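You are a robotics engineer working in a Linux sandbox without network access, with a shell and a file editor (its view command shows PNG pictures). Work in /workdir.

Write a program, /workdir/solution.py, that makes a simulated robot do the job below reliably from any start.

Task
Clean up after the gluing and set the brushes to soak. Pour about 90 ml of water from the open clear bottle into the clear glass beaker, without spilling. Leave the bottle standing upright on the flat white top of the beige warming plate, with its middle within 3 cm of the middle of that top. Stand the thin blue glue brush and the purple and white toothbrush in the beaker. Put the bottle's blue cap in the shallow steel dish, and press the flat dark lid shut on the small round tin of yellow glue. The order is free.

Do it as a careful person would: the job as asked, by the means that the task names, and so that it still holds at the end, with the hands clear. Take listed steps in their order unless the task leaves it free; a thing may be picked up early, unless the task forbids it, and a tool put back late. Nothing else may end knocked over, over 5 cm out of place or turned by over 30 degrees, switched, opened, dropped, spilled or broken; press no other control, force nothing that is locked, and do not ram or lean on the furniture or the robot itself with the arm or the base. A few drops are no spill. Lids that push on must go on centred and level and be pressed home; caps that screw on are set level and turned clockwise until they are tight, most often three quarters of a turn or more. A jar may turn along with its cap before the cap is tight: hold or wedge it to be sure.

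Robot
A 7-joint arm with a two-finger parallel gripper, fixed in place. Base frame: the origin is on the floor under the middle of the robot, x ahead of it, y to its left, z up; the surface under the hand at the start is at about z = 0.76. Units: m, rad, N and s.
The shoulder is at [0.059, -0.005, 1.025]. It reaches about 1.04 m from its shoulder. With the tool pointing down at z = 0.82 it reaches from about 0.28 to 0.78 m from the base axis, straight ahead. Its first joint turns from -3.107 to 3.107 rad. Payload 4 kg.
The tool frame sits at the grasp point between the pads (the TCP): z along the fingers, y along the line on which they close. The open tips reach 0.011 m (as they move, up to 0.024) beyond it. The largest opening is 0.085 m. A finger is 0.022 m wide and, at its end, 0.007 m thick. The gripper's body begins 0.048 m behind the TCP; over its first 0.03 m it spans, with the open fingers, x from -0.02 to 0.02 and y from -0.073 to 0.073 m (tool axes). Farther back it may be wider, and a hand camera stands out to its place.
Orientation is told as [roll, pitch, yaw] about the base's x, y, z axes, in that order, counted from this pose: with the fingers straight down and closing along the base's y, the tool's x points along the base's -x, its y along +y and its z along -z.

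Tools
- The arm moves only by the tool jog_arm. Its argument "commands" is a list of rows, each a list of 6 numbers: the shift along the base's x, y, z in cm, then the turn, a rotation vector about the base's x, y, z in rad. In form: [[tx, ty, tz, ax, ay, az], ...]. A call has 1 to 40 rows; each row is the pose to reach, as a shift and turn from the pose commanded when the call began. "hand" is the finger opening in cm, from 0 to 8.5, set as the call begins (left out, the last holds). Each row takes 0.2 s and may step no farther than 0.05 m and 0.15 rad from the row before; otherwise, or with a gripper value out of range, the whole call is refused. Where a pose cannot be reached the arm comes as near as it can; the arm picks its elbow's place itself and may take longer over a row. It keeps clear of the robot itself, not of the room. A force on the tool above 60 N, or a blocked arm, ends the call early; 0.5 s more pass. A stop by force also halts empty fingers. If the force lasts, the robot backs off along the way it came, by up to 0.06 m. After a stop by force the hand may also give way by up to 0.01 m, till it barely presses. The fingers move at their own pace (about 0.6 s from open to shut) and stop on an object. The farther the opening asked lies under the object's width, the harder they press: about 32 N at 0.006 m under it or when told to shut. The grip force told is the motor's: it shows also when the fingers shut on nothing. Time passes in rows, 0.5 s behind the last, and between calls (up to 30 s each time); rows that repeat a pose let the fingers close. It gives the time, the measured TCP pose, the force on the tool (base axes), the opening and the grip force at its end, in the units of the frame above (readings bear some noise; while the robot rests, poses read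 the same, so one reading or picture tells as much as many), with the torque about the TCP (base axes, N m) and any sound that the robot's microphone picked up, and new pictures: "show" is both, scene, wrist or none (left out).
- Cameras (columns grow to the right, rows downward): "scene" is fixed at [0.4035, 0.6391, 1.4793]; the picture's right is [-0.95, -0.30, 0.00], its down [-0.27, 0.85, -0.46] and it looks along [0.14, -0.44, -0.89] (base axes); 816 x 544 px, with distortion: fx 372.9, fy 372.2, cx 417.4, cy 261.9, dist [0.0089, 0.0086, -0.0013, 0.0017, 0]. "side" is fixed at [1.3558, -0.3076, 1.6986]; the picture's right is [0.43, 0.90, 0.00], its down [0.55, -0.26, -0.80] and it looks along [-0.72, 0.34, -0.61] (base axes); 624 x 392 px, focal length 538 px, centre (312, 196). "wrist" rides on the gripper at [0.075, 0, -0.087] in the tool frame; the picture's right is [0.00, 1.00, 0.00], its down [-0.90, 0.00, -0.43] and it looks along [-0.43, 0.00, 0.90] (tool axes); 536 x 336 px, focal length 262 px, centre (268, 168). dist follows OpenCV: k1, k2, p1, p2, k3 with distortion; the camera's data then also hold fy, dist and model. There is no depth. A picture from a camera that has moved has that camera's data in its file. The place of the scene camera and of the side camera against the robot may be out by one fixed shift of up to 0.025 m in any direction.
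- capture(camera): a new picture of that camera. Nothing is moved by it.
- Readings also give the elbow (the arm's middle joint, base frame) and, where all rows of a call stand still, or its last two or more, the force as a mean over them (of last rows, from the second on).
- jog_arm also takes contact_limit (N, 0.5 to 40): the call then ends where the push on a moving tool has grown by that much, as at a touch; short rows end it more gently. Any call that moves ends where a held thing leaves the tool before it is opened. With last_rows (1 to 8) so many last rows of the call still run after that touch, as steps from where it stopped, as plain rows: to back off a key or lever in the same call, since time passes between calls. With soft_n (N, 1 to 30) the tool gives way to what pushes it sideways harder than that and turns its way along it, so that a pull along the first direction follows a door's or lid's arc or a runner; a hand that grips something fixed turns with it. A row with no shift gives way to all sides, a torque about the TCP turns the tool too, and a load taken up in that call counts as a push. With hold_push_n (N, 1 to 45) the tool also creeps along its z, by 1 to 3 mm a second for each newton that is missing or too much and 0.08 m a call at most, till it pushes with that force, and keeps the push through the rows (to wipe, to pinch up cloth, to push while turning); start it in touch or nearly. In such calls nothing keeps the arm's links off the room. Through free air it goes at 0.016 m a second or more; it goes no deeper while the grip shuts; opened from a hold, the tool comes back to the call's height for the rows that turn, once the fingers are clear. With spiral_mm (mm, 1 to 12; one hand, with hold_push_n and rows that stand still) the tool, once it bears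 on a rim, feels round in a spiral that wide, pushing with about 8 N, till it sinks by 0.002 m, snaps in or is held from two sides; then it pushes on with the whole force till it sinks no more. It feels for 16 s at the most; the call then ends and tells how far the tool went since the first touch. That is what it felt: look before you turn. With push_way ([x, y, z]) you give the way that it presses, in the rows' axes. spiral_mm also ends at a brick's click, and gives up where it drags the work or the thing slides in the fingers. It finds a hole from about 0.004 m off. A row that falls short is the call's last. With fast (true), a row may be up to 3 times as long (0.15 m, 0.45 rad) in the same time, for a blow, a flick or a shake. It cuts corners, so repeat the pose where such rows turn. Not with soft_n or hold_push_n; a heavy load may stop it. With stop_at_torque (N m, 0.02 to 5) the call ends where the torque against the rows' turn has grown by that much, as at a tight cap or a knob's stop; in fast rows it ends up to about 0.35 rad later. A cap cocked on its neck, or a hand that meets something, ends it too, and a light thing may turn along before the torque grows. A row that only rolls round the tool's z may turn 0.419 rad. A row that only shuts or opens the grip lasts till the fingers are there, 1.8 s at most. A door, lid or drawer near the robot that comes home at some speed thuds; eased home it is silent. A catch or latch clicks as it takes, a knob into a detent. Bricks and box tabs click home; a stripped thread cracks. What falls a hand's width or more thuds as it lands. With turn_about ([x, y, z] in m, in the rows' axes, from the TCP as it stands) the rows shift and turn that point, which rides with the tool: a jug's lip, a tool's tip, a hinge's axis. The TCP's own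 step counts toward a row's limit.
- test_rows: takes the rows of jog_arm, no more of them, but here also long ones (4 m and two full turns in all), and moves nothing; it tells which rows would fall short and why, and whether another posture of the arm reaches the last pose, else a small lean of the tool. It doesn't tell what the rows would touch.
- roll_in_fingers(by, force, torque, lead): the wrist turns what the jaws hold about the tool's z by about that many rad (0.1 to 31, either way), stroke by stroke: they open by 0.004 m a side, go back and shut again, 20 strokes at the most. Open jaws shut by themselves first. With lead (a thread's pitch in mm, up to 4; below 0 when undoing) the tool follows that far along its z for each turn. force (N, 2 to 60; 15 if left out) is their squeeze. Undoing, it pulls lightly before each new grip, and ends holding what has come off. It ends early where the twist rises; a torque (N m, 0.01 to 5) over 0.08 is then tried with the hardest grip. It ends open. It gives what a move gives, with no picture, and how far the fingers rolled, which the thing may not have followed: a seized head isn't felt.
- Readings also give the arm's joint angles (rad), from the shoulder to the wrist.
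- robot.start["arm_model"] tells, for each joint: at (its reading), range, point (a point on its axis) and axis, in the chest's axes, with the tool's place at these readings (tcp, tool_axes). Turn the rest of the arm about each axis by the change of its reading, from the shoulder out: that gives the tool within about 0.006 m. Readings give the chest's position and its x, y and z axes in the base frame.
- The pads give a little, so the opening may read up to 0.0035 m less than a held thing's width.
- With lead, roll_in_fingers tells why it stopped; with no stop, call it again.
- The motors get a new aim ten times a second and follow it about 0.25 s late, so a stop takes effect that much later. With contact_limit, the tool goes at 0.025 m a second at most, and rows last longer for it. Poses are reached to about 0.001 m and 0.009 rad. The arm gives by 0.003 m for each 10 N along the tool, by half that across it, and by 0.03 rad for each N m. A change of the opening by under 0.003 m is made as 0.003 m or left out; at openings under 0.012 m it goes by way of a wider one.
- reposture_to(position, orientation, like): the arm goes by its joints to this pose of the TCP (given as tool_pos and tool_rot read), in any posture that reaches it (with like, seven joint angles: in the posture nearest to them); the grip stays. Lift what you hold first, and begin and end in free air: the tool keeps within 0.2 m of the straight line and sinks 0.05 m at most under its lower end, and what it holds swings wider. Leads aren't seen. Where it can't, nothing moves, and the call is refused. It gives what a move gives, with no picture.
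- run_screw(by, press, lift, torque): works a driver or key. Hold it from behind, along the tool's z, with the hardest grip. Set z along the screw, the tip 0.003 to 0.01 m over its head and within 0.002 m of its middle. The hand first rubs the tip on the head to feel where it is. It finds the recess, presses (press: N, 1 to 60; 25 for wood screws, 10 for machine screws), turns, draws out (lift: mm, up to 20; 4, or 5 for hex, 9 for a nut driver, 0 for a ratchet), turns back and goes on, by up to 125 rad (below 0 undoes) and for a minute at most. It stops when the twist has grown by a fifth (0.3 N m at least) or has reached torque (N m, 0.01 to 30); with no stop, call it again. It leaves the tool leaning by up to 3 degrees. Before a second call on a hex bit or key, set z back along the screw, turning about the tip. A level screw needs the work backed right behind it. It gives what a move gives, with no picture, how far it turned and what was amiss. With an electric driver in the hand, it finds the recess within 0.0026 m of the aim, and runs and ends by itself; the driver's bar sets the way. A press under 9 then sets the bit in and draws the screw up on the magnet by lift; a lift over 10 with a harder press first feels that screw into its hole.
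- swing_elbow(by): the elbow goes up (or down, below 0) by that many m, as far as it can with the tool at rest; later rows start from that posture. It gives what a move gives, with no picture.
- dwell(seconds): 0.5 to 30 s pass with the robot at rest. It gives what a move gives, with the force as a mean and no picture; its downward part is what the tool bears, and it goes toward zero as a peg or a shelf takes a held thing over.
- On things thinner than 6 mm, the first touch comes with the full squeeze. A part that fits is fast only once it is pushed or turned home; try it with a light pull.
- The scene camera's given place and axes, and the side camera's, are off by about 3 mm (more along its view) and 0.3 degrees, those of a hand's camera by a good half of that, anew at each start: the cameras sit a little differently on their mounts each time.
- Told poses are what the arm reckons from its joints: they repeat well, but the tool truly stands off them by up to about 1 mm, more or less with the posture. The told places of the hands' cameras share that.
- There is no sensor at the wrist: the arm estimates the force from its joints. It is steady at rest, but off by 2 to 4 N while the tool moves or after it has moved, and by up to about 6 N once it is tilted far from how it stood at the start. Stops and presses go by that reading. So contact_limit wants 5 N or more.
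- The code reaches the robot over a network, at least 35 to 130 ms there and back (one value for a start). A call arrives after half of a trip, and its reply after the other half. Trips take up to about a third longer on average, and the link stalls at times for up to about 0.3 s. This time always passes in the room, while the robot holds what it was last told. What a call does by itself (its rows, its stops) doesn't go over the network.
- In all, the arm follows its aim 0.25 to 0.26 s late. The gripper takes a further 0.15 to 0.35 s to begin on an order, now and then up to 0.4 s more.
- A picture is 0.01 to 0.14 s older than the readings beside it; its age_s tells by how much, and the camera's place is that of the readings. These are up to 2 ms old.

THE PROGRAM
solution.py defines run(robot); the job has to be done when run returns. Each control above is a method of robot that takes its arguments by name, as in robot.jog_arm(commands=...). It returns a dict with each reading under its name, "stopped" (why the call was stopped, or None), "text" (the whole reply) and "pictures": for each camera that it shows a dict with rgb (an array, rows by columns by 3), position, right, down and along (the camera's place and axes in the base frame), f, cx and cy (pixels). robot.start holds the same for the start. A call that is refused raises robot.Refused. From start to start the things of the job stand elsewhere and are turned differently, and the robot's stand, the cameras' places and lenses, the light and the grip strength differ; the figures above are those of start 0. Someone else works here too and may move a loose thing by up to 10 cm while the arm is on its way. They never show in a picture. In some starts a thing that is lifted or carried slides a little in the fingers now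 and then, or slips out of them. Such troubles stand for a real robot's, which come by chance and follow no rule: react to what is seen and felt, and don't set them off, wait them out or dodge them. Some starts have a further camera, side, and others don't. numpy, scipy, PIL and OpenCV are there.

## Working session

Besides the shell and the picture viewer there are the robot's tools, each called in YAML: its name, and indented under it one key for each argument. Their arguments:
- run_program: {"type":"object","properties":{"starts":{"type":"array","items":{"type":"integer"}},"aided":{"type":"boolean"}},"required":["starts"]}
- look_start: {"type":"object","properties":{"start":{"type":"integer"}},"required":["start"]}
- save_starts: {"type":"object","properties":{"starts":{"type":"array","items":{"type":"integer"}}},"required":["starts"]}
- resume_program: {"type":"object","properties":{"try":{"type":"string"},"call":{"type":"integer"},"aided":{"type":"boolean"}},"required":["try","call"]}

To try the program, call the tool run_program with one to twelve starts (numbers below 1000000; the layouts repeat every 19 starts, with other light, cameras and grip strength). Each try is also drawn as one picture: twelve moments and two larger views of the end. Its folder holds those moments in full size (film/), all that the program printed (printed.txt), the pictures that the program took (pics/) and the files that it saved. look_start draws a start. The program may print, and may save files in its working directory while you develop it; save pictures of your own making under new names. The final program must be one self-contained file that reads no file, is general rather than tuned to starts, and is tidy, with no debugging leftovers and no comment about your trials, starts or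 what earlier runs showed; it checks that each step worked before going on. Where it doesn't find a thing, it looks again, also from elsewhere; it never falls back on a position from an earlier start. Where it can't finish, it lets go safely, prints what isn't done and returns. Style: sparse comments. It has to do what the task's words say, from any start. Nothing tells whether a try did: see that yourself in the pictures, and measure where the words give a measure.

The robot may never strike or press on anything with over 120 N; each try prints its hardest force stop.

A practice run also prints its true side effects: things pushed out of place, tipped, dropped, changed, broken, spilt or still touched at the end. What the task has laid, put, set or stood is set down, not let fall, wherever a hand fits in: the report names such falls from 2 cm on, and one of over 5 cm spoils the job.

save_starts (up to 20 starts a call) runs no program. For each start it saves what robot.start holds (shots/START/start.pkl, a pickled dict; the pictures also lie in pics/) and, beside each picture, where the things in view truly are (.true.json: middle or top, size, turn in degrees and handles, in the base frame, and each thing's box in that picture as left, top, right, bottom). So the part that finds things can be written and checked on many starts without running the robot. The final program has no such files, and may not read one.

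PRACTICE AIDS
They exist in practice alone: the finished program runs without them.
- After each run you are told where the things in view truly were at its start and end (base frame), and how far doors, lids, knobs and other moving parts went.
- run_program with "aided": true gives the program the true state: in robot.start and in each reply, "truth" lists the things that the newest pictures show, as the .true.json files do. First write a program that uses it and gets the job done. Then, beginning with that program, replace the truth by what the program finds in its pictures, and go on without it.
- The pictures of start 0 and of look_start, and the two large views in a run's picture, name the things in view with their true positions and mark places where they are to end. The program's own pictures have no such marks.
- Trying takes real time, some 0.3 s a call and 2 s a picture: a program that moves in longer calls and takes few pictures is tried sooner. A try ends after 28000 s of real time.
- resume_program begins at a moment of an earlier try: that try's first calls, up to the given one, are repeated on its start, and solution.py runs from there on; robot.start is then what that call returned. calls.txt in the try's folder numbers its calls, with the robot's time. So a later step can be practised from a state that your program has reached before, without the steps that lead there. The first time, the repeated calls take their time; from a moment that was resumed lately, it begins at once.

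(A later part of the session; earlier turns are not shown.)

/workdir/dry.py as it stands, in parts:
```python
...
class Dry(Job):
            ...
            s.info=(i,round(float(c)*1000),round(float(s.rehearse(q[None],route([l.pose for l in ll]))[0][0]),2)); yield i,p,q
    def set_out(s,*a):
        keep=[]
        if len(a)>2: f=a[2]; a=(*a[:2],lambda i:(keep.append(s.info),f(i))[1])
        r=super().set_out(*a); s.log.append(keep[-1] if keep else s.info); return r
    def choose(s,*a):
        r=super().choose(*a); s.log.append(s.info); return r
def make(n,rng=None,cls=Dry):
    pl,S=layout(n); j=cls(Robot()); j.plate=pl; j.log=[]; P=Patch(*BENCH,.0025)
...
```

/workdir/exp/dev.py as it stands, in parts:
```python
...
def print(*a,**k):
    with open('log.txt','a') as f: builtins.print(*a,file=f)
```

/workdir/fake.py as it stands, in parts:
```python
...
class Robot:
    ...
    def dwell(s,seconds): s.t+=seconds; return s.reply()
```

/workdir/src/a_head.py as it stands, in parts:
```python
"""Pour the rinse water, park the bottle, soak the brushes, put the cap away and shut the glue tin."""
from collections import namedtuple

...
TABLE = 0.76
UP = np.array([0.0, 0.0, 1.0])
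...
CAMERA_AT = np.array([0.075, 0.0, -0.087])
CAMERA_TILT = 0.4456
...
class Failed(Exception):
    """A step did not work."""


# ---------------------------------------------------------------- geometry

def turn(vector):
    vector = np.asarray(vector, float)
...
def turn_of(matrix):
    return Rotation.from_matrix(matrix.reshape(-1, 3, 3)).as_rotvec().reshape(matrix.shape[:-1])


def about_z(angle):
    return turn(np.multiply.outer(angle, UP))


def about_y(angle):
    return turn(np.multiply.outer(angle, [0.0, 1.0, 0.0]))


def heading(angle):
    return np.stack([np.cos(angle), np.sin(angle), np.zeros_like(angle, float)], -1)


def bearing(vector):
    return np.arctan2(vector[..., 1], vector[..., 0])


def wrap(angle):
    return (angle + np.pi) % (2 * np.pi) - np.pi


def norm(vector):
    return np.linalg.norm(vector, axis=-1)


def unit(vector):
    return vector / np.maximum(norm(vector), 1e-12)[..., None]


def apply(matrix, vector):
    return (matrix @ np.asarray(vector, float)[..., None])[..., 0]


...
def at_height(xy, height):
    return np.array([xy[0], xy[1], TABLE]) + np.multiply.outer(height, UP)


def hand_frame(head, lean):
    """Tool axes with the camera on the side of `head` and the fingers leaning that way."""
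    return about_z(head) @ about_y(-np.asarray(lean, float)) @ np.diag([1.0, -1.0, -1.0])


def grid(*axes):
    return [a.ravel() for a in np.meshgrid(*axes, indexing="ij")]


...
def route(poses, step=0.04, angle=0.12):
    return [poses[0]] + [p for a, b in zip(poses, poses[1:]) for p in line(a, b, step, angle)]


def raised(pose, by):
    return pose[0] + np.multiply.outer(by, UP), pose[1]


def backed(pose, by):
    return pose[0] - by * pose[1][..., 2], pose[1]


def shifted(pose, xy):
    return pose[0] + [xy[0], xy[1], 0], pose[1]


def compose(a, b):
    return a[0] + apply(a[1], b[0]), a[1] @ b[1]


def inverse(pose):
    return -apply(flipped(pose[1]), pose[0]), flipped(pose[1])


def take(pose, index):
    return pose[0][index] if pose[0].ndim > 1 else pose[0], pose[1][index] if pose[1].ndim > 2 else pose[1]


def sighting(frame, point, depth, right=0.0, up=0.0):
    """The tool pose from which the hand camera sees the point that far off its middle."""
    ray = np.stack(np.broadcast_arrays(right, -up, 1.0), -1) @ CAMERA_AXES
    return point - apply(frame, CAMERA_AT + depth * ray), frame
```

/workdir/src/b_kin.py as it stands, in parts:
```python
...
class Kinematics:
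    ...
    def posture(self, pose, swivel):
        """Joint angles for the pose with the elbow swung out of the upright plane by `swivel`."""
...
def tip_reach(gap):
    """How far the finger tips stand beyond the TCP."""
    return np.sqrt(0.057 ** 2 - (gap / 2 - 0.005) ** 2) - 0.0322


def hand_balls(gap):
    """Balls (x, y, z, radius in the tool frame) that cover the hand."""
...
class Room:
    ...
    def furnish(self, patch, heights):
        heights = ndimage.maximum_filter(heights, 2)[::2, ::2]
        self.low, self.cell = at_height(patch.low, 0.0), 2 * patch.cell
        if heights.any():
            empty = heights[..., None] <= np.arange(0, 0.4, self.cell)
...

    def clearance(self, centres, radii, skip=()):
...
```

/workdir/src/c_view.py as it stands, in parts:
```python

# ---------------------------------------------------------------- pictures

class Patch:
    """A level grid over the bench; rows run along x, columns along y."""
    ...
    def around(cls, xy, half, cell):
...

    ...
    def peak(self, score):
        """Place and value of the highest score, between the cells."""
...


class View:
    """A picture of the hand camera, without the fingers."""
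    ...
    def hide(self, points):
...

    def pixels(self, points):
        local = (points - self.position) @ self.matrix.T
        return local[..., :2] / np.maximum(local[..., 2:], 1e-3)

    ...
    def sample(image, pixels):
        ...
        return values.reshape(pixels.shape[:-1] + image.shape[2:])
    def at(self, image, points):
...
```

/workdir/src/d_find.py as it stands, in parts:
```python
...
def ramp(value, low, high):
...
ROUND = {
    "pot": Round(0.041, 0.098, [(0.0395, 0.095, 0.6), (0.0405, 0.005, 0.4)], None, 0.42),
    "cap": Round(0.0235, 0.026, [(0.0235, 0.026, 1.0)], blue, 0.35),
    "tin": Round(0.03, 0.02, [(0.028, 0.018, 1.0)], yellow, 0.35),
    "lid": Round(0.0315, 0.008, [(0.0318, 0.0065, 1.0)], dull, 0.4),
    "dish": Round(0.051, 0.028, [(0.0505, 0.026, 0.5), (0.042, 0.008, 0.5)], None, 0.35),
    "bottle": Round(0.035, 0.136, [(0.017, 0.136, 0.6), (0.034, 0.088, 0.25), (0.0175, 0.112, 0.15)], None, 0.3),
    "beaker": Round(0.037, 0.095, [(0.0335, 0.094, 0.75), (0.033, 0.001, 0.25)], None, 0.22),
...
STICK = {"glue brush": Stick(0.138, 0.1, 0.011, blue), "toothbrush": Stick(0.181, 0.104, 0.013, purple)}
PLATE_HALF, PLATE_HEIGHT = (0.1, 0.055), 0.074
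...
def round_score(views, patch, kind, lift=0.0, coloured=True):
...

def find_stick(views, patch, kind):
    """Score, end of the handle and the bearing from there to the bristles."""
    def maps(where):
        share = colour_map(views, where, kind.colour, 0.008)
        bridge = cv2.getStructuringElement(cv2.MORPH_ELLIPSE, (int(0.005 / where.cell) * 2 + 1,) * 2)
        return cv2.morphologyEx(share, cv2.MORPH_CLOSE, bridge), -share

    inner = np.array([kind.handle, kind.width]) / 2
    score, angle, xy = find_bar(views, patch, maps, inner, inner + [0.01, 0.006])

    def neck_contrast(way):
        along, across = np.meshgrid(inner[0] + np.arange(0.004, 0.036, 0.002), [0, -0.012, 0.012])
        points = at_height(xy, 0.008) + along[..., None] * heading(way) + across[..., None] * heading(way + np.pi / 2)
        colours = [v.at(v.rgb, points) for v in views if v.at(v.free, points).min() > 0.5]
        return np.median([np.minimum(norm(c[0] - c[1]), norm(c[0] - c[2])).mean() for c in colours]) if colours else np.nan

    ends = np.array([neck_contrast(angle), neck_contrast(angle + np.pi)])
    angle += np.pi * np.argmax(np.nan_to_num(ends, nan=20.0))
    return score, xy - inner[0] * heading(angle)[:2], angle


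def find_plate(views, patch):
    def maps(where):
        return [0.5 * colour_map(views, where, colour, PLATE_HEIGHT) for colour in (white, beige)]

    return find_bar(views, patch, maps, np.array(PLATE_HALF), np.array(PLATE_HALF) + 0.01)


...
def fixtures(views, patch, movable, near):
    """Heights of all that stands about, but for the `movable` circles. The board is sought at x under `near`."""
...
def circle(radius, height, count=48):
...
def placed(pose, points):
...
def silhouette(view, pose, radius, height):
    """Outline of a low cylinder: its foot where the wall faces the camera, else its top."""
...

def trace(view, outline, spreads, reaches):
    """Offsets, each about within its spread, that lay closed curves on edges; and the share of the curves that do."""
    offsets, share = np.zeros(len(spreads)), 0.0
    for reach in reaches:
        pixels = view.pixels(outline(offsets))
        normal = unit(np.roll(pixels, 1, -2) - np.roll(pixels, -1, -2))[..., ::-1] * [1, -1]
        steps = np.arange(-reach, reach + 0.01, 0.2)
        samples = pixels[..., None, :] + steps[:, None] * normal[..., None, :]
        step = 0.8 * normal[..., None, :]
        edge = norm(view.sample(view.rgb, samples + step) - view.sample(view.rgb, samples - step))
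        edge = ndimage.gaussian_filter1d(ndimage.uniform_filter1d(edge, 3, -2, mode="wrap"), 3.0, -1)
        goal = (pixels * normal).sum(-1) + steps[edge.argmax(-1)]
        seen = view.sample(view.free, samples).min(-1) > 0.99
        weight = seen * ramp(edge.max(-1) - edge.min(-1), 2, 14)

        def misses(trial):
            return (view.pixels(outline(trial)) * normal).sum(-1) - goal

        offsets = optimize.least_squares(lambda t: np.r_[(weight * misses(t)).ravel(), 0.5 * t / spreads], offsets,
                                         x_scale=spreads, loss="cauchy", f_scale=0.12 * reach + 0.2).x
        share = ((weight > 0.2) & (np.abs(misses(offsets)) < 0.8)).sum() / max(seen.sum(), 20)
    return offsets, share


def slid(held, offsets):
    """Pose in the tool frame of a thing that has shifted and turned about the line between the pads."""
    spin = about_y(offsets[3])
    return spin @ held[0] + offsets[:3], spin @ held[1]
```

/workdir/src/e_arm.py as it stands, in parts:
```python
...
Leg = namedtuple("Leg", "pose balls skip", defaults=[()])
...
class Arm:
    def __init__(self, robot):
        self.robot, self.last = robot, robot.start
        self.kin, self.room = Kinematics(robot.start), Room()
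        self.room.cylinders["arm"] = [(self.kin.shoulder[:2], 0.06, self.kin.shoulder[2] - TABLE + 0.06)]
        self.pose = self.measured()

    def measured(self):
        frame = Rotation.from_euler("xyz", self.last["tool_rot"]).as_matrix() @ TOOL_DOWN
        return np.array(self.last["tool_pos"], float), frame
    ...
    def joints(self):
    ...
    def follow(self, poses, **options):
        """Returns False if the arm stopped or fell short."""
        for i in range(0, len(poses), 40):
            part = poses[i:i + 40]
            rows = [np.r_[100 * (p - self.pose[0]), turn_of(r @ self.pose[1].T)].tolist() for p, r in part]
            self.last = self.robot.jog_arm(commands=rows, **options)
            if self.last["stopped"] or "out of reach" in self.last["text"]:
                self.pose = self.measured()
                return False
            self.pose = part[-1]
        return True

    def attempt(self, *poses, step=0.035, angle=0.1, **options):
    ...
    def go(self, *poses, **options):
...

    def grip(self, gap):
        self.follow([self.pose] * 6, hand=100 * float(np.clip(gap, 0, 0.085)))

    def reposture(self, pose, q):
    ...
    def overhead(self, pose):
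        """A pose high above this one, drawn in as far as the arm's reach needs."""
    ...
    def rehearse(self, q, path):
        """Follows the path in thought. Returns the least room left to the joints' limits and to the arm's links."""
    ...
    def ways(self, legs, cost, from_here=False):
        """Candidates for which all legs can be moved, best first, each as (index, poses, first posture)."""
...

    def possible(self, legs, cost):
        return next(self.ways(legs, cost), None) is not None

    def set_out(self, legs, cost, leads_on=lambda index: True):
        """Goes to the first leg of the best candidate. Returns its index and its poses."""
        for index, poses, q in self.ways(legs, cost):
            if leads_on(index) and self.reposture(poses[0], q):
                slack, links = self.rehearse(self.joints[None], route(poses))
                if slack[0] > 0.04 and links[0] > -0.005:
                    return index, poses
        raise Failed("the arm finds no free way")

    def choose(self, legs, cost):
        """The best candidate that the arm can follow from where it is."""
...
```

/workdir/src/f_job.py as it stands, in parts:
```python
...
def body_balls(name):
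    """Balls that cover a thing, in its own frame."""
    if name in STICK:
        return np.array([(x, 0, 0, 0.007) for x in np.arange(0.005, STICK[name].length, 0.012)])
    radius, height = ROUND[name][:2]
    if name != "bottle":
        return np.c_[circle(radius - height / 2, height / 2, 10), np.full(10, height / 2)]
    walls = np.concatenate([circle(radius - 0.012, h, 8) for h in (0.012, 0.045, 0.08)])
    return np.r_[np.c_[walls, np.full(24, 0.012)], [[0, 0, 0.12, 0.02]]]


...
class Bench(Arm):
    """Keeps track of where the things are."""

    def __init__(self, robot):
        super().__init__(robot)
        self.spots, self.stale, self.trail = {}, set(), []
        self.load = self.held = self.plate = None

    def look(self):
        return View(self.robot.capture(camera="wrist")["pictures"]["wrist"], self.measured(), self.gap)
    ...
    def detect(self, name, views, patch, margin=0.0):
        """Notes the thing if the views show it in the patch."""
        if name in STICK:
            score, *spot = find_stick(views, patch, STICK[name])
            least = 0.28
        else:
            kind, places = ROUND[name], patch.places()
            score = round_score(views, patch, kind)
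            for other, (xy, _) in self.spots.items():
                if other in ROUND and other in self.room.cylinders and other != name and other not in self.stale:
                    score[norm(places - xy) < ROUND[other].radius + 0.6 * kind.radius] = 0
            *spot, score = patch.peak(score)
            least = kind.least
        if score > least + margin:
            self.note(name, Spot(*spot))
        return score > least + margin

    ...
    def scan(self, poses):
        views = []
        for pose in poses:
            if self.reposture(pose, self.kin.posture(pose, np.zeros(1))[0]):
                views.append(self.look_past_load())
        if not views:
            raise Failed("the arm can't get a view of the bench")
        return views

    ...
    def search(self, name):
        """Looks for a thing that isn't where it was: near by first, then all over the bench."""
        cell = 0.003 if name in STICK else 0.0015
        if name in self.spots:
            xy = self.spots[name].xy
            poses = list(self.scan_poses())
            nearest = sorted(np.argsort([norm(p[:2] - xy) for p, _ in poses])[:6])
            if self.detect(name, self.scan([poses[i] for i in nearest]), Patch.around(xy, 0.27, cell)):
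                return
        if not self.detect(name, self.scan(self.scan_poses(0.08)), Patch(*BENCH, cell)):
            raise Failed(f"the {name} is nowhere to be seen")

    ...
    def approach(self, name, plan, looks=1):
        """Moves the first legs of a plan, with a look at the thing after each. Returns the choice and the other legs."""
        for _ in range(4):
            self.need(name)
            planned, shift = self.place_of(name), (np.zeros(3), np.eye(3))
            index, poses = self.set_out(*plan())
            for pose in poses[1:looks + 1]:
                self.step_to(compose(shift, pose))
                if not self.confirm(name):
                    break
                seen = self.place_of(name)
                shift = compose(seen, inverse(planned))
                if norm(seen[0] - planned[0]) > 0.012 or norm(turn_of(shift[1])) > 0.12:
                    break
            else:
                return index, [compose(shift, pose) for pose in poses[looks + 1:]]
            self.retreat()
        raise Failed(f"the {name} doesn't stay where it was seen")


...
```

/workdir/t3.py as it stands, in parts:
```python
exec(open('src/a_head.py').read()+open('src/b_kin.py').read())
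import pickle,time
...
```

View /workdir/v/s.jpg

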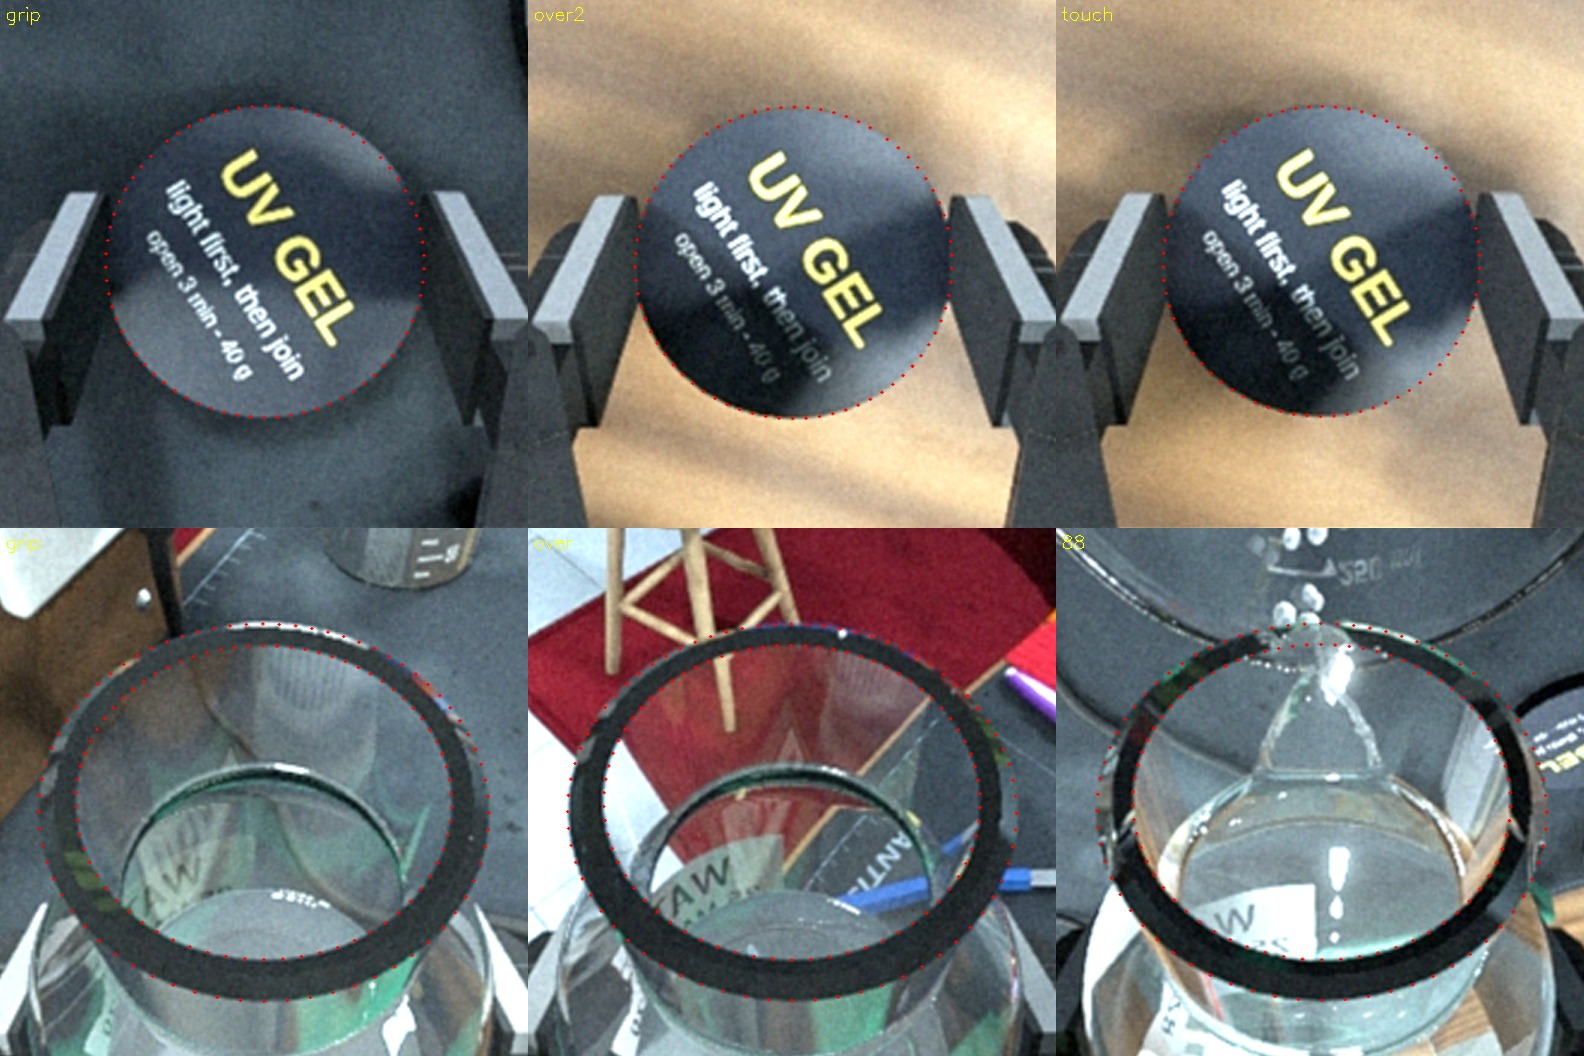

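```bash
cd /workdir && python3 - <<'EOF'
s=open('src/d_find.py').read()
s=s.replace('''[(0.017, 0.136, 0.6), (0.034, 0.088, 0.25), (0.0175, 0.112, 0.15)], None, 0.3),''',
'''[(0.0155, 0.136, 0.3), (0.0184, 0.136, 0.3), (0.034, 0.088, 0.25), (0.0175, 0.112, 0.15)],
                    None, 0.3),''')
s=s.replace('''def find_stick(views, patch, kind):
    """Score, end of the handle and the bearing from there to the bristles."""''','''def find_stick(views, patch, kind, before=0.0):
    """Score, end of the handle and the bearing from there to the bristles (as `before` if the ends aren't in view)."""''')
s=s.replace('''    angle += np.pi * np.argmax(np.nan_to_num(ends, nan=20.0))
''','''    angle += np.pi * (np.cos(angle - before) < 0 if np.isnan(ends).any() else np.argmax(ends))
''')
s=s.replace('''def find_plate(views, patch):''','''def find_standing(views, xy, kind):
    """Score and points along a stick that stands in the beaker at `xy` and leans on its rim."""
    way, aside, back = grid(np.arange(72) * np.pi / 36, np.linspace(-0.024, 0.024, 7), [-0.01, 0.0, 0.01, 0.02, 0.028])
    inside = np.hypot(aside, back) < 0.03
    tip = (at_height(xy, 0.005) + aside[:, None] * heading(way + np.pi / 2) - back[:, None] * heading(way))[inside]
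    axis = unit(at_height(xy, 0.097) + 0.029 * heading(way[inside]) - tip)
    points = tip[:, None] + np.linspace(0, kind.length, 24)[:, None] * axis[:, None]
    handle = points[:, int(24 * (1 - kind.handle / kind.length)) + 1:]
    total = 0
    for view in views:
        share = cv2.morphologyEx(kind.colour(*np.moveaxis(view.rgb, -1, 0)), cv2.MORPH_CLOSE, np.ones((7, 7)))
        total = total + view.at(cv2.GaussianBlur(share, (0, 0), 2.0), handle).mean(1)
    return total.max() / len(views), points[np.argmax(total)]


def find_plate(views, patch):''')
s=s[:s.index('def slid(held')]+'''def lock_on(view, outline, trials):
    """The trial whose outline lies best on edges."""
    pixels = view.pixels(np.array([outline(trial) for trial in trials]))
    step, soft = 3 * normals(pixels), cv2.GaussianBlur(view.rgb, (0, 0), 1.5)
    edge = ramp(norm(view.sample(soft, pixels + step) - view.sample(soft, pixels - step)), 3, 25)
    return trials[np.argmax((edge * view.sample(view.free, pixels)).reshape(len(trials), -1).sum(1))]


def fit_load(view, tool, name, held):
    """How the lid or the bottle truly sits in the fingers, where it may have shifted and turned; None if it isn't seen."""
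    centre = placed(held, ROUND[name].height * UP)

    def slid(offsets):
        spin = about_y(offsets[3])
        return centre + offsets[:3] + spin @ (held[0] - centre), spin @ held[1]

    def outline(offsets):
        pose = compose(tool, slid(offsets))
        if name == "lid":
            return silhouette(view, pose, *ROUND[name][:2])
        return placed(pose, np.array([circle(radius, height, 72) for radius, height, _ in ROUND[name].rings[:2]]))

    spreads = np.array([0.003, 0.002, 0.003, 0.03])
    offsets, share = trace(view, outline, spreads, (7, 4, 2, 1.6))
    if share < 0.6:
        x, z, pivot = grid(np.linspace(-0.024, 0.024, 25), np.linspace(-0.016, 0.016, 17), np.linspace(-0.24, 0.24, 5))
        rough = lock_on(view, outline, np.c_[x, 0 * x, z, pivot])
        more, better = trace(view, lambda o: outline(rough + o), 2 * spreads, (9, 6, 4, 2, 1.6))
        if better > share + 0.05:
            offsets, share = rough + more, better
    return slid(offsets) if share > 0.4 else None


def fit_ring(view, xy, radius, height):
    """Middle of a level ring, more exactly."""
    ring = at_height(xy, 0.0) + circle(radius, height, 72)
    offsets, share = trace(view, lambda o: ring + o, np.array([0.002, 0.002, 0.001]), (2.4, 1.6, 1.6))
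    return xy + offsets[:2] if share > 0.4 else xy


# ---------------------------------------------------------------- water

BORE, BEAKER_FLOOR = 0.0326, 0.002
LIP = np.array([0.018, 0.0, 0.136])
TILTS = np.arange(0.7, 1.91, 0.01)


def volume_left(tilt):
    """The ml that the bottle keeps at this tilt."""
    x, z = grid(np.arange(-0.03275, 0.033, 0.0005), np.arange(0.00325, 0.136, 0.0005))
    width = 2 * np.sqrt(np.maximum(np.interp(z, [0.088, 0.112], [0.033, 0.0155]) ** 2 - x ** 2, 0))
    weir = max(h * np.cos(tilt) - 0.0155 * np.sin(tilt) for h in (0.112, 0.136)) + 0.001
    return 0.25 * (width * ramp(weir - z * np.cos(tilt) + x * np.sin(tilt), -0.0005, 0.0005)).sum()


VOLUMES = np.array([volume_left(tilt) for tilt in TILTS])


def tilt_for(left):
    return float(np.interp(-left, -VOLUMES, TILTS))


def bottle_over(xy, head, tilt):
    """Pose of the bottle with its lip over the middle of the beaker and its wall clear of the rim."""
    down = np.linspace(0, LIP[2], 273)
    out = np.interp(down, [0.024, 0.048], [0.002, 0.017])
    over = down * np.sin(tilt) - out * np.cos(tilt) < 0.044
    drop = max((down * np.cos(tilt) + out * np.sin(tilt))[over].max(), 0.007)
    frame = about_z(head) @ about_y(tilt)
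    return at_height(xy, ROUND["beaker"].height + drop + 0.008) - apply(frame, LIP), frame


def stirring(first, second, lip):
    """How far the change between two views below the lip stands out from their noise."""
    change = norm(cv2.GaussianBlur(second.rgb - first.rgb, (0, 0), 1.5))
    aside = unit(np.cross(lip - first.position, UP))
    across, down = np.meshgrid(np.linspace(-0.008, 0.008, 41), np.linspace(-0.001, 0.03, 61))
    near = first.at(change, lip + across[..., None] * aside - down[..., None] * UP)
    return np.percentile(near, 97) / (np.median(change) + 0.5)


def gauge(before, after, xy):
    """The ml in the beaker, by the far edge of what has changed between two views; and how clear that edge is."""
    heights = np.arange(0.0, 0.06, 0.00025)
    away = bearing(at_height(xy, 0.0) - after.position)
    points = at_height(xy, heights)[:, None] + BORE * heading(away + np.linspace(-0.9, 0.9, 61))
    change = norm(cv2.GaussianBlur(after.at(after.rgb, points) - before.at(before.rgb, points), (0, 0), 1.5))
    profile = np.median(change, 1)
    fall = -ndimage.gaussian_filter1d(profile, 5.0, order=1, mode="nearest") * 12.5
    best = np.argmax(fall)
    return max(heights[best] - BEAKER_FLOOR, 0) * np.pi * BORE ** 2 * 1e6, fall[best] / (np.percentile(profile, 20) + 1)
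'''
s=s.replace('''        normal = unit(np.roll(pixels, 1, -2) - np.roll(pixels, -1, -2))[..., ::-1] * [1, -1]
''','''        normal = normals(pixels)
''').replace('''def trace(view''','''def normals(curve):
    return unit(np.roll(curve, 1, -2) - np.roll(curve, -1, -2))[..., ::-1] * [1, -1]


def trace(view''')
open('src/d_find.py','w').write(s)

s=open('src/e_arm.py').read()
s=s.replace('''        self.pose = self.measured()

    def measured''','''        self.pose, self.heard = self.measured(), ""

    def measured''')
s=s.replace('''            if self.last["stopped"] or''','''            self.heard += self.last["text"].partition("heard:")[2].partition("\\n")[0]
            if self.last["stopped"] or''')
s=s[:s.index('    def set_out(')]+'''    def set_out(self, legs, cost, leads_on=lambda index: True, steady=False):
        """Goes to the first leg of the best candidate, in a straight line if `steady`. Returns its index and its poses."""
        for index, poses, q in self.ways(legs, cost, steady):
            if not leads_on(index):
                continue
            if steady:
                self.go(poses[0], step=0.025)
                return index, poses
            if self.reposture(poses[0], q):
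                slack, links = self.rehearse(self.joints[None], route(poses))
                if slack[0] > 0.04 and links[0] > -0.005:
                    return index, poses
        raise NoWay("the arm finds no free way")
'''
s=s.replace('''    def possible(self, legs, cost):
        return next(self.ways(legs, cost), None) is not None
''','''    def possible(self, legs, cost, leads_on=lambda index: True):
        return any(leads_on(index) for index, _, _ in self.ways(legs, cost))
''')
s=s.replace('''        self.pose = self.measured()
        arrived = norm''','''        self.pose = self.measured()
        if self.last["stopped"]:
            raise Failed("the arm was stopped on its way")
        arrived = norm''')
s=s.replace('''    def grip(self, gap):''','''    def settle(self, pose):
        """Goes to the pose and makes up for what the arm falls short of it."""
        self.go(pose)
        miss = pose[0] - self.measured()[0]
        self.go((self.pose[0] + miss, self.pose[1]))

    def grip(self, gap):''')
open('src/e_arm.py','w').write(s)
s=open('src/a_head.py').read()
s=s.replace('''    """A step did not work."""
''','''    """A step did not work."""


class NoWay(Failed):
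    """The arm can't get there without touching something."""
''')
open('src/a_head.py','w').write(s)
EOF
git init -q 2>/dev/null; mv src/f_job.py exp/old_f_job.py
cat > src/f_bench.py <<'EOF'


# ---------------------------------------------------------------- knowing the bench

Spot = namedtuple("Spot", "xy angle lift", defaults=[0.0, 0.0])
BENCH = (0.12, -0.75), (1.02, 0.8)
HEADS = np.arange(24) * np.pi / 12
OPEN = 0.085


def body_balls(name):
    """Balls that cover a thing, in its own frame."""
    if name in STICK:
        return np.array([(x, 0, 0, 0.007) for x in np.arange(0.005, STICK[name].length, 0.012)])
    radius, height = ROUND[name][:2]
    if name != "bottle":
        return np.c_[circle(radius - height / 2, height / 2, 10), np.full(10, height / 2)]
    walls = np.concatenate([circle(radius - 0.012, h, 8) for h in (0.012, 0.045, 0.08)])
    return np.r_[np.c_[walls, np.full(24, 0.012)], [[0, 0, 0.12, 0.02]]]


def with_load(balls, name, held):
    body = body_balls(name)
    return np.r_[balls, np.c_[placed(held, body[:, :3]), body[:, 3]]]


def place_at(name, spot):
    return at_height(spot.xy, spot.lift + (0.006 if name in STICK else 0.0)), about_z(spot.angle)


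class Bench(Arm):
    """Keeps track of where the things are."""

    def __init__(self, robot):
        super().__init__(robot)
        self.spots, self.stale, self.trail = {}, set(), []
        self.load = self.held = self.plate = self.view = None

    def look(self):
        return View(self.robot.capture(camera="wrist")["pictures"]["wrist"], self.measured(), self.gap)

    def look_past_load(self):
        self.view = self.look()
        return self.view.without(placed(self.pose, self.load_corners())) if self.load else self.view

    def load_corners(self):
        balls = with_load(np.zeros((0, 4)), self.load, self.held)
        return (balls[:, None, :3] + 1.1 * balls[:, None, 3:] * np.r_[np.eye(3), -np.eye(3)]).reshape(-1, 3)

    def place_of(self, name):
        return place_at(name, self.spots[name])

    def note(self, name, spot):
        self.spots[name] = spot
        self.stale.discard(name)
        if name in STICK:
            steps = np.linspace(0.005, STICK[name].length - 0.005, 14)
            parts = [(spot.xy + s * heading(spot.angle)[:2], 0.008, 0.016) for s in steps]
        elif name == "bottle":
            parts = [(spot.xy, 0.036, 0.1), (spot.xy, 0.021, 0.137)]
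        else:
            parts = [(spot.xy, *ROUND[name][:2])]
        self.room.cylinders[name] = [(xy, radius, top + spot.lift) for xy, radius, top in parts]

    def detect(self, name, views, patch, margin=0.0, lift=0.0):
        """Notes the thing if the views show it in the patch."""
        if name in STICK:
            score, xy, angle = find_stick(views, patch, STICK[name], self.spots.get(name, Spot(None)).angle)
            least = 0.28
        else:
            kind, places = ROUND[name], patch.places()
            score = round_score(views, patch, kind, lift)
            for other, spot in self.spots.items() if not lift else ():
                if other in ROUND and other in self.room.cylinders and other != name and other not in self.stale:
                    score[norm(places - spot.xy) < ROUND[other].radius + 0.6 * kind.radius] = 0
            (xy, score), angle, least = patch.peak(score), 0.0, kind.least
        if score > least + margin:
            self.note(name, Spot(xy, angle, lift))
        return score > least + margin

    def confirm(self, name):
        """Takes one look at the place where the thing should be, and around it."""
        xy, angle, lift = self.spots[name]
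        views = [self.look_past_load()]
        self.stale.add(name)
        if name in STICK:
            return self.detect(name, views, Patch.around(xy + STICK[name].handle / 2 * heading(angle)[:2], 0.17, 0.002), 0.05)
        return self.detect(name, views, Patch.around(xy, ROUND[name].radius + 0.13, 0.001), 0.05, lift)

    def scan_poses(self, turned=0.0):
        arcs = [(0.41, 0.15, np.linspace(1.27, -1.13, 7)), (0.53, CAMERA_TILT, np.linspace(-0.87, 1.5, 8)),
                (0.7, CAMERA_TILT, np.linspace(0.8, -0.5, 5))]
        for distance, lean, heads in arcs:
            for head in heads + turned:
                frame = hand_frame(head, lean)
                yield at_height(self.kin.shoulder, 0.43) + distance * heading(head) - frame @ CAMERA_AT, frame

    def scan(self, poses):
        if self.load == "bottle":
            raise Failed("the bottle has to be set down for a look round")
        views = []
        for pose in poses:
            if self.reposture(pose, self.kin.posture(pose, np.zeros(1))[0]):
                views.append(self.look_past_load())
        if not views:
            raise Failed("the arm can't get a view of the bench")
        return views

    def survey(self):
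        views, names = [], [*ROUND, *STICK]
        for turned in (0.0, 0.17):
            views += self.scan(self.scan_poses(turned))
            for name in names:
                if name not in self.spots:
                    self.detect(name, views, Patch(*BENCH, 0.003 if name in STICK else 0.0015))
            score, _, xy = find_plate(views, Patch(*BENCH, 0.003))
            self.plate = xy if score > 0.5 else None
            if self.plate is not None and set(names) <= {"pot", *self.spots}:
                break
        loose = [part[:2] for parts in self.room.cylinders.values() for part in parts]
        patch = Patch(*BENCH, 0.0025)
        self.room.furnish(patch, fixtures(views, patch, loose, xy[0] - 0.15))

    def search(self, name):
        """Looks for a thing that isn't where it was: near by first, then all over the bench."""
        cell = 0.003 if name in STICK else 0.0015
        if name in self.spots:
            xy = self.spots[name].xy
            poses = list(self.scan_poses())
            nearest = sorted(np.argsort([norm(p[:2] - xy) for p, _ in poses])[:6])
            if self.detect(name, self.scan([poses[i] for i in nearest]), Patch.around(xy, 0.27, cell)):
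                return
        if not self.detect(name, self.scan(self.scan_poses(0.08)), Patch(*BENCH, cell)):
            raise Failed(f"the {name} is nowhere to be seen")

    def need(self, *names):
        for name in names:
            if name not in self.spots or name in self.stale:
                self.search(name)

    def inspect(self, point):
        """Two views from above, a little to either side."""
        head, lean = grid(HEADS, [0.15, 0.3, CAMERA_TILT, 0.6])
        poses = [self.overhead(sighting(hand_frame(head, lean), point, 0.32, side, 0.15)) for side in (-0.2, 0.2)]
        away = norm(poses[0][0] + apply(poses[0][1], CAMERA_AT) - point - 0.3 * UP)
        cost = 2 * away + 0.05 * np.abs(wrap(head - bearing(point)))
        _, (_, second) = self.set_out([Leg(pose, hand_balls(OPEN)) for pose in poses], cost)
        views = [self.look()]
        self.go(second)
        return views + [self.look()]

    def step_to(self, *poses, **options):
        self.trail += [self.pose, *poses[:-1]]
        self.go(*poses, **options)

    def retreat(self):
        while self.trail:
            self.go(self.trail[-1], step=0.025 if self.load == "bottle" else 0.035)
            self.trail.pop()

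    def approach(self, name, plan, looks=1):
        """Moves the first legs of a plan, with a look at the thing after each. Returns the choice and the other legs."""
        for _ in range(4):
            self.need(name)
            planned, shift = self.place_of(name), (np.zeros(3), np.eye(3))
            index, poses = self.set_out(*plan(), steady=self.load == "bottle")
            for pose in poses[1:looks + 1]:
                self.step_to(compose(shift, pose))
                if not self.confirm(name):
                    break
                seen = self.place_of(name)
                shift = compose(seen, inverse(planned))
                if norm(seen[0] - planned[0]) > 0.012 or norm(turn_of(shift[1])) > 0.12:
                    break
            else:
                return index, [compose(shift, pose) for pose in poses[looks + 1:]]
            self.retreat()
        raise Failed(f"the {name} doesn't stay where it was seen")
EOF
cat > src/g_hand.py <<'EOF'


# ---------------------------------------------------------------- taking up and setting down

def pinch(xy, head, lean, width, low):
    """The tool pose that puts the pads round a flat thing with their lowest corner at the height `low`."""
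    tip = tip_reach(width)
    back = tip * np.sin(lean) - 0.011 * np.cos(lean) * np.clip(lean / 0.7, -1, 1)
    height = low + tip * np.cos(lean) + 0.011 * np.abs(np.sin(lean))
    return at_height((0, 0), height) + np.r_[xy, 0] - back[..., None] * heading(head), hand_frame(head, lean)


def width_of(name):
    return STICK[name].width if name in STICK else 2 * ROUND[name].radius


class Hand(Bench):
    def holds(self):
        return abs(self.gap - width_of(self.load)) < 0.006 and self.last["finger_force"] > 5

    def check_hold(self):
        if not self.holds():
            raise Failed(f"the {self.load} isn't in the fingers")

    def balls(self):
        return with_load(hand_balls(self.gap), self.load, self.held)

    def carrying(self, place):
        """The tool pose that has the held thing at that place."""
        return compose(place, inverse(self.held))

    def carried(self):
        return compose(self.measured(), self.held)

    def refit(self, view):
        self.check_hold()
        self.held = fit_load(view, self.measured(), self.load, self.held) or self.held

    def close_on(self, name, pose, opening=OPEN):
        if opening < OPEN:
            self.grip(opening)
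        self.trail.append(self.pose)
        if not self.attempt(pose, step=0.005, contact_limit=9):
            self.stale.add(name)
            raise Failed(f"the hand met something on its way to the {name}")
        self.grip(0.0)
        place = self.place_of(name)
        if name in ROUND:
            place = place[0], about_z(bearing(pose[1][:, 0]))
        self.load, self.held = name, compose(inverse(self.measured()), place)
        self.held[0][1] = 0.0
        del self.room.cylinders[name]
        self.check_hold()

    def touch_down(self, pose):
        self.step_to(raised(pose, 0.014), step=0.02)
        self.check_hold()
        self.attempt(raised(pose, -0.008), step=0.002, contact_limit=6)
        self.check_hold()

    def release(self, spot, room=0.016):
        name, self.load = self.load, None
        self.grip(self.gap + room)
        if spot:
            self.note(name, spot)

    def pick_flat(self, name, low, leans):
        """Picks up a low round thing from above."""
        width = width_of(name)
        head, lean = grid(HEADS, leans)

        def plan():
            xy, _, lift = self.spots[name]
            grasp = pinch(xy, head, lean, width, low + lift)
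            hover = raised(grasp, 0.06)
            return [Leg(self.overhead(hover), hand_balls(OPEN)), Leg(hover, hand_balls(OPEN), [name]),
                    Leg(grasp, hand_balls(min(width + 0.022, OPEN)), [name])], 0.3 * lean

        self.grip(OPEN)
        _, (grasp,) = self.approach(name, plan)
        self.close_on(name, grasp, width + 0.022)
        self.retreat()
        self.check_hold()

    def bring(self, target, height, distance):
        """Carries the held thing up to another and looks at that. Returns the pose in which it rests there."""
        def plan():
            xy, balls = self.spots[target].xy, self.balls()
            down = self.carrying((at_height(xy, height), about_z(HEADS)))
            view = sighting(down[1], at_height(xy, 0.02), distance, up=0.28)
            return [Leg(self.overhead(view), balls), Leg(view, balls), Leg(raised(down, 0.05), balls),
                    Leg(down, hand_balls(self.gap + 0.016), [target])], np.zeros(len(HEADS))

        return self.approach(target, plan)[1][-1]

    def settings(self, place):
        """Legs for setting the held thing down at these places and drawing the hand off it."""
        down, balls = self.carrying(place), self.balls()
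        empty = hand_balls(min(self.gap + 0.016, OPEN))
        hover, away = raised(down, 0.05), backed(down, 0.09) if self.load == "bottle" else raised(down, 0.05)
        return [Leg(self.overhead(hover), balls), Leg(hover, balls), Leg(down, empty), Leg(away, empty),
                Leg(self.overhead(away), empty)]

    def set_down(self, spot, angles=None):
        name = self.load
        angles = np.atleast_1d(spot.angle) if name in STICK else HEADS
        legs = self.settings(place_at(name, spot._replace(angle=angles)))
        index, (_, hover, down, away, above) = self.set_out(legs, np.zeros(len(angles)), steady=name == "bottle")
        self.step_to(hover, step=0.025)
        if name == "bottle":
            self.refit(self.look())
            down = self.carrying(place_at(name, spot._replace(angle=angles[index])))
        self.touch_down(down)
        self.release(spot)
        self.trail = [above]
        self.go(away, step=0.015)
        self.retreat()

    def recover(self):
        """Gets the hand out, and what it holds back on the bench."""
        for _ in range(3):
            try:
                if self.load and not self.holds():
                    self.spots[self.load] = Spot(self.carried()[0][:2])
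                    self.stale.add(self.load)
                    self.release(None, 0.03)
                self.retreat()
                if self.load:
                    self.set_down(self.spots[self.load])
                return
            except Failed:
                self.trail = self.trail[:-1]
EOF
cat > src/h_job.py <<'EOF'


# ---------------------------------------------------------------- the job

WANTED_ML = 90.0
BOTTLE_GRIP, BOTTLE_LEAN, LOOK_TILT = 0.068, 0.96, 0.5
DISH_FLOOR, TIN_RIM, LID_SEAT = 0.008, 0.02, 0.013


class Job(Hand):
    def __init__(self, robot):
        super().__init__(robot)
        self.poured, self.left, self.shut, self.standing = 0.0, None, False, {}

    # ---- water

    def pourings(self, held, head, side):
        """Legs from a look past the bottle at the beaker to the steepest tilt over it."""
        xy, balls = self.spots["beaker"].xy, with_load(hand_balls(0.07), "bottle", held)
        over = [compose(bottle_over(xy, head, tilt), inverse(held)) for tilt in np.linspace(LOOK_TILT, TILTS[-1], 8)]
        view = sighting(over[0][1], at_height(xy, 0.02), 0.28, 0.62 * side)
        return [Leg(pose, balls) for pose in (self.overhead(view), view, raised(view, 0.04), raised(over[0], 0.05))
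                ] + [Leg(pose, balls, ["beaker"]) for pose in over]

    def pick_bottle(self, to_pour):
        head, swing, side = grid(HEADS, np.linspace(-1.5, 1.5, 7) if to_pour else [0.0], [-1, 1] if to_pour else [1])
        held = compose(inverse((BOTTLE_GRIP * UP, hand_frame(0.0, BOTTLE_LEAN))), (np.zeros(3), np.eye(3)))
        empty, full = hand_balls(OPEN), with_load(hand_balls(0.07), "bottle", held)

        def plan():
            xy, _, lift = self.spots["bottle"]
            grasp = np.tile(at_height(xy, lift + BOTTLE_GRIP), (len(head), 1)), hand_frame(head, BOTTLE_LEAN)
            far, near = backed(grasp, 0.1), backed(grasp, 0.05)
            legs = [Leg(self.overhead(far), empty), Leg(far, empty), Leg(near, empty, ["bottle"]), Leg(grasp, empty, ["bottle"]),
                    Leg(raised(grasp, 0.02), hand_balls(0.07), ["bottle"]), Leg(self.overhead(grasp), full, ["bottle"])]
            later = self.pourings(held, head + swing, side) if to_pour else []
            return legs + [leg._replace(skip=[*leg.skip, "bottle"]) for leg in later], 0.03 * np.abs(swing)

        self.grip(OPEN)
        _, (grasp, _, above, *_) = self.approach("bottle", plan, looks=2)
        self.close_on("bottle", grasp)
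        self.trail = [above]
        self.go(raised(grasp, 0.02), step=0.008)
        self.retreat()
        self.refit(self.look())

    def tilt(self, head, start, end, pace):
        xy = self.spots["beaker"].xy
        tilts = np.linspace(start, end, int(abs(end - start) / pace) + 2)[1:]
        self.go(*[self.carrying(bottle_over(xy, head, tilt)) for tilt in tilts])

    def flowing(self):
        first, weight = self.look(), self.robot.dwell(seconds=0.5)["mean force"][2]
        lost = self.robot.dwell(seconds=0.7)["mean force"][2] - weight
        return stirring(first, self.look(), placed(self.carried(), LIP)) > 5 or lost > 0.08

    def pour_some(self, head):
        """Tilts till the water runs, then on by what the bottle's shape says is wanted. Returns that amount."""
        now = tilt_for(self.left + 15) if self.left else 0.9
        try:
            self.tilt(head, LOOK_TILT, now, 0.07)
            self.refit(self.look())
            while not self.left and now < TILTS[-1]:
                before, now = now, tilt_for(np.interp(now, TILTS, VOLUMES) - 15)
                self.tilt(head, before, now, 0.025)
                if self.flowing():
                    self.left = np.interp(now, TILTS, VOLUMES) + 10
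            amount = WANTED_ML - self.poured - (0 if self.poured > 20 else 20)
            before, now = now, tilt_for((self.left or 0) - amount)
            self.tilt(head, before, now, 0.006)
            self.robot.dwell(seconds=4)
        finally:
            self.tilt(head, np.arccos(self.carried()[1][2, 2]), LOOK_TILT, 0.07)
        left = np.interp(now, TILTS, VOLUMES)
        amount, self.left = (self.left or left) - left, left
        return amount

    def pour(self):
        self.need("bottle", "beaker")
        self.pick_bottle(to_pour=True)
        head, side = grid(HEADS, [-1, 1])
        index, (rise, hover, over, *_) = self.approach("beaker", lambda: (self.pourings(self.held, head, side), 0 * head))
        beside, before = self.pose, self.view
        for _ in range(5):
            self.refit(self.view)
            self.step_to(rise, hover, over, step=0.025)
            self.poured += self.pour_some(head[index])
            self.go(hover, rise, beside, step=0.025)
            del self.trail[-3:]
            self.robot.dwell(seconds=1)
            self.view = self.look()
            level, clearness = gauge(before, self.view, self.spots["beaker"].xy)
            self.poured = level if clearness > 0.8 else 0.0
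            if self.poured < 5:
                self.left = None
            if self.poured > WANTED_ML - 5 or self.left == VOLUMES[-1]:
                break
        self.retreat()

    def park_bottle(self):
        if self.plate is None:
            raise Failed("the warming plate is nowhere to be seen")
        if not self.load:
            self.pick_bottle(to_pour=False)
        self.set_down(Spot(self.plate, lift=PLATE_HEIGHT))

    def bottle_parked(self):
        views = self.inspect(at_height(self.plate, 0.12))
        score, _, xy = find_plate(views, Patch.around(self.plate, 0.2, 0.003))
        self.plate = xy if score > 0.5 else self.plate
        self.stale.add("bottle")
        seen = self.detect("bottle", views, Patch.around(self.plate, 0.14, 0.0015), lift=PLATE_HEIGHT)
        return seen and norm(self.spots["bottle"].xy - self.plate) < 0.022

    # ---- cap and lid

    def stow_cap(self):
        self.need("cap", "dish")
        self.pick_flat("cap", 0.009, [0.0, 0.2, 0.4])
        down = self.bring("dish", DISH_FLOOR, 0.24)
        self.step_to(raised(down, 0.05))
        self.touch_down(down)
        self.release(Spot(self.spots["dish"].xy, lift=DISH_FLOOR))
        self.retreat()

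    def cap_stowed(self):
        views = self.inspect(at_height(self.spots["dish"].xy, 0.02))
        self.detect("dish", views, Patch.around(self.spots["dish"].xy, 0.17, 0.0015))
        self.stale.add("cap")
        xy = self.spots["dish"].xy
        seen = self.detect("cap", views, Patch.around(xy, 0.06, 0.0015), lift=DISH_FLOOR)
        return seen and norm(self.spots["cap"].xy - xy) < 0.028

    def seat_lid(self):
        """Lowers the lid over the tin's rim, feeling about in small steps where it doesn't sink."""
        head = bearing(compose(self.bring("tin", TIN_RIM, 0.17), self.held)[1][:, 0])
        self.refit(self.view)
        xy = fit_ring(self.view, self.spots["tin"].xy, *ROUND["tin"].rings[0][:2])
        down = self.carrying((at_height(xy, TIN_RIM), about_z(head)))
        self.step_to(raised(down, 0.05))
        self.step_to(raised(down, 0.012), step=0.02)
        for offset in np.r_[np.zeros((1, 3)), circle(0.0014, 0.0, 6), circle(0.0028, 0.0, 10)]:
            self.settle(raised(shifted(down, offset), 0.005))
            clear = self.pose
            self.attempt(raised(clear, -0.014), step=0.002, contact_limit=6)
            self.check_hold()
            if self.carried()[0][2] < TABLE + (TIN_RIM + LID_SEAT) / 2:
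                return xy
            self.go(clear)
        raise Failed("the lid doesn't go over the tin's rim")

    def press_lid(self):
        """Presses on the middle of the lid with shut fingers."""
        head, lean = grid(HEADS, [0.0, 0.2, 0.4, 0.6])

        def plan():
            top = pinch(self.spots["lid"].xy, head, lean, 0.0, LID_SEAT + ROUND["lid"].height)
            return [Leg(pose, hand_balls(0.05), ["lid", "tin"]) for pose in (self.overhead(top), raised(top, 0.06), top)], lean

        self.grip(OPEN)
        _, (top,) = self.approach("lid", plan)
        self.grip(0.0)
        self.step_to(raised(top, 0.014), step=0.02)
        pressed = not self.attempt(raised(top, -0.02), step=0.002, contact_limit=32)
        self.shut = "snap" in self.heard or pressed and self.measured()[0][2] < top[0][2] + 0.0025
        self.retreat()

    def shut_tin(self):
        self.need("lid")
        self.heard = ""
        if not self.spots["lid"].lift:
            self.need("tin")
            far = norm(self.spots["tin"].xy - self.kin.shoulder[:2])
            least = np.arcsin(np.clip((far - 0.68) / self.kin.lengths[2], 0, 0.75))
            self.pick_flat("lid", 0.0015, least + np.array([0.0, 0.1, 0.2]))
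            xy = self.seat_lid()
            self.attempt(raised(self.pose, -0.009), step=0.002, contact_limit=22)
            self.shut = "snap" in self.heard
            self.go(raised(self.measured(), 0.0005))
            self.release(Spot(xy, lift=LID_SEAT), 0.02)
            self.retreat()
        if not self.shut:
            self.press_lid()

    def tin_shut(self):
        xy = self.spots["tin"].xy
        views = self.inspect(at_height(xy, 0.02))
        self.stale.add("lid")
        return self.detect("lid", views, Patch.around(xy, 0.045, 0.001), lift=LID_SEAT) and self.shut

    # ---- brushes

    def stick_grasps(self, name, spot, along, lean, flip):
        kind = STICK[name]
        place, frame = pinch(spot.xy, np.full(len(lean), spot.angle), lean, kind.width, 0.0012)
        grasp = place + along[:, None] * heading(spot.angle), frame @ about_z(flip)
        view = sighting(grasp[1], at_height(spot.xy, 0.0) + 0.065 * heading(spot.angle), 0.23, up=0.1)
        return [Leg(self.overhead(view), hand_balls(OPEN)), Leg(view, hand_balls(OPEN), [name]),
                Leg(raised(grasp, 0.05), hand_balls(0.032), [name]), Leg(grasp, hand_balls(0.03), [name])]

    def end_grasps(self, name, spot):
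        """Ways of taking a stick by the end of its handle so that it can be stood in the beaker."""
        kind = STICK[name]
        along, lean, flip = grid(np.array([0.5, 1.0, 1.6]), np.arange(0.0, 0.8, 0.15), [0.0, np.pi])
        cost = 0.25 * np.abs(lean - 0.5) + 0.03 * flip + 0.08 * np.abs(along - 1)
        legs = self.stick_grasps(name, spot, np.minimum(along * 0.16 * kind.length, kind.length - 0.11), lean, flip)
        return legs, cost, lambda i: self.possible(*self.dips(name, compose(inverse(take(legs[-1].pose, i)), place_at(name, spot))))

    def any_grasps(self, name, spot):
        along, lean, flip = grid(np.arange(0.015, STICK[name].handle + 0.02, 0.012), np.arange(-0.9, 0.95, 0.15), [0.0, np.pi])
        return self.stick_grasps(name, spot, along, lean, flip), 0.1 * np.abs(lean) + 2 * np.abs(along - 0.06)

    def pick_stick(self, name, grasps):
        self.grip(OPEN)
        _, (hover, grasp) = self.approach(name, lambda: grasps(name, self.spots[name]))
        self.grip(0.03)
        self.step_to(hover)
        self.close_on(name, grasp)
        self.retreat()
        self.check_hold()

    def lay_handy(self, name):
        """Lays the held stick on a free place among the other things, from which it can be taken by its end."""
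        length = STICK[name].length
        corners = cv2.convexHull(np.float32([self.spots[n].xy for n in self.spots if n != "bottle"]))
        x, y, angle = grid(*[np.arange(a, b, 0.03) for a, b in zip(corners.min(0)[0], corners.max(0)[0])], HEADS[::2])
        middle = np.c_[x, y, np.full(len(x), TABLE + 0.006)]
        points = middle[:, None] + np.linspace(-0.5, 0.5, 12)[:, None] * length * heading(angle)[:, None]
        inside = np.array([min(cv2.pointPolygonTest(corners, tuple(p[i, :2]), True) for i in (0, -1)) for p in points])
        free = (inside > -0.005) & (self.room.clearance(points, 0.007) > 0.012)
        ends, angle = points[free, 0], angle[free]
        cost = 0.2 * np.abs(wrap(angle - bearing(ends))) + 0.5 * np.abs(norm(ends[:, :2]) - 0.5)
        for index, _, _ in self.ways(self.settings((ends, about_z(angle))), cost):
            spot = Spot(ends[index, :2], angle[index])
            if self.possible(*self.end_grasps(name, spot)):
                return self.set_down(spot)
        raise NoWay(f"there is no better place for the {name}")

    def dips(self, name, held):
        """Ways of standing a stick in the beaker, bristles down."""
        kind, xy = STICK[name], self.spots["beaker"].xy
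        head, slant, aside = grid(HEADS, [0.05, 0.2, 0.35], [-0.015, 0.015] if self.standing else [0.0])
        balls, empty = with_load(hand_balls(kind.width), name, held), hand_balls(0.03)
        frame = about_z(head) @ about_y(np.pi / 2 - slant)
        tip = at_height(xy, 0.006) + 0.04 * slant[:, None] * heading(head) + aside[:, None] * heading(head + np.pi / 2)
        down = compose((tip - kind.length * frame[..., 0], frame), inverse(held))
        cost = -0.3 * slant
        for other in self.standing.values():
            shaft = tip[:, None] - np.linspace(0, kind.length, 12)[:, None] * frame[:, None, :, 0]
            offset = shaft[:, :, None] - (other + np.r_[xy, 0])
            cost = cost + 30 * np.maximum(0.016 - np.hypot(norm(offset[..., :2]), np.maximum(offset[..., 2], 0)).min((1, 2)), 0)
        view = sighting(hand_frame(bearing(down[1][..., 1]) + np.pi / 2, CAMERA_TILT), at_height(xy, 0.095), 0.26, 0.32, 0.1)
        hover, away = raised(down, 0.115 + 0.035 * len(self.standing)), backed(down, 0.04)
        return [Leg(self.overhead(view), balls, [name]), Leg(view, balls, [name]), Leg(hover, balls, [name]),
                Leg(down, empty), Leg(away, empty), Leg(raised(away, 0.115), empty)], cost

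    def soak(self, name):
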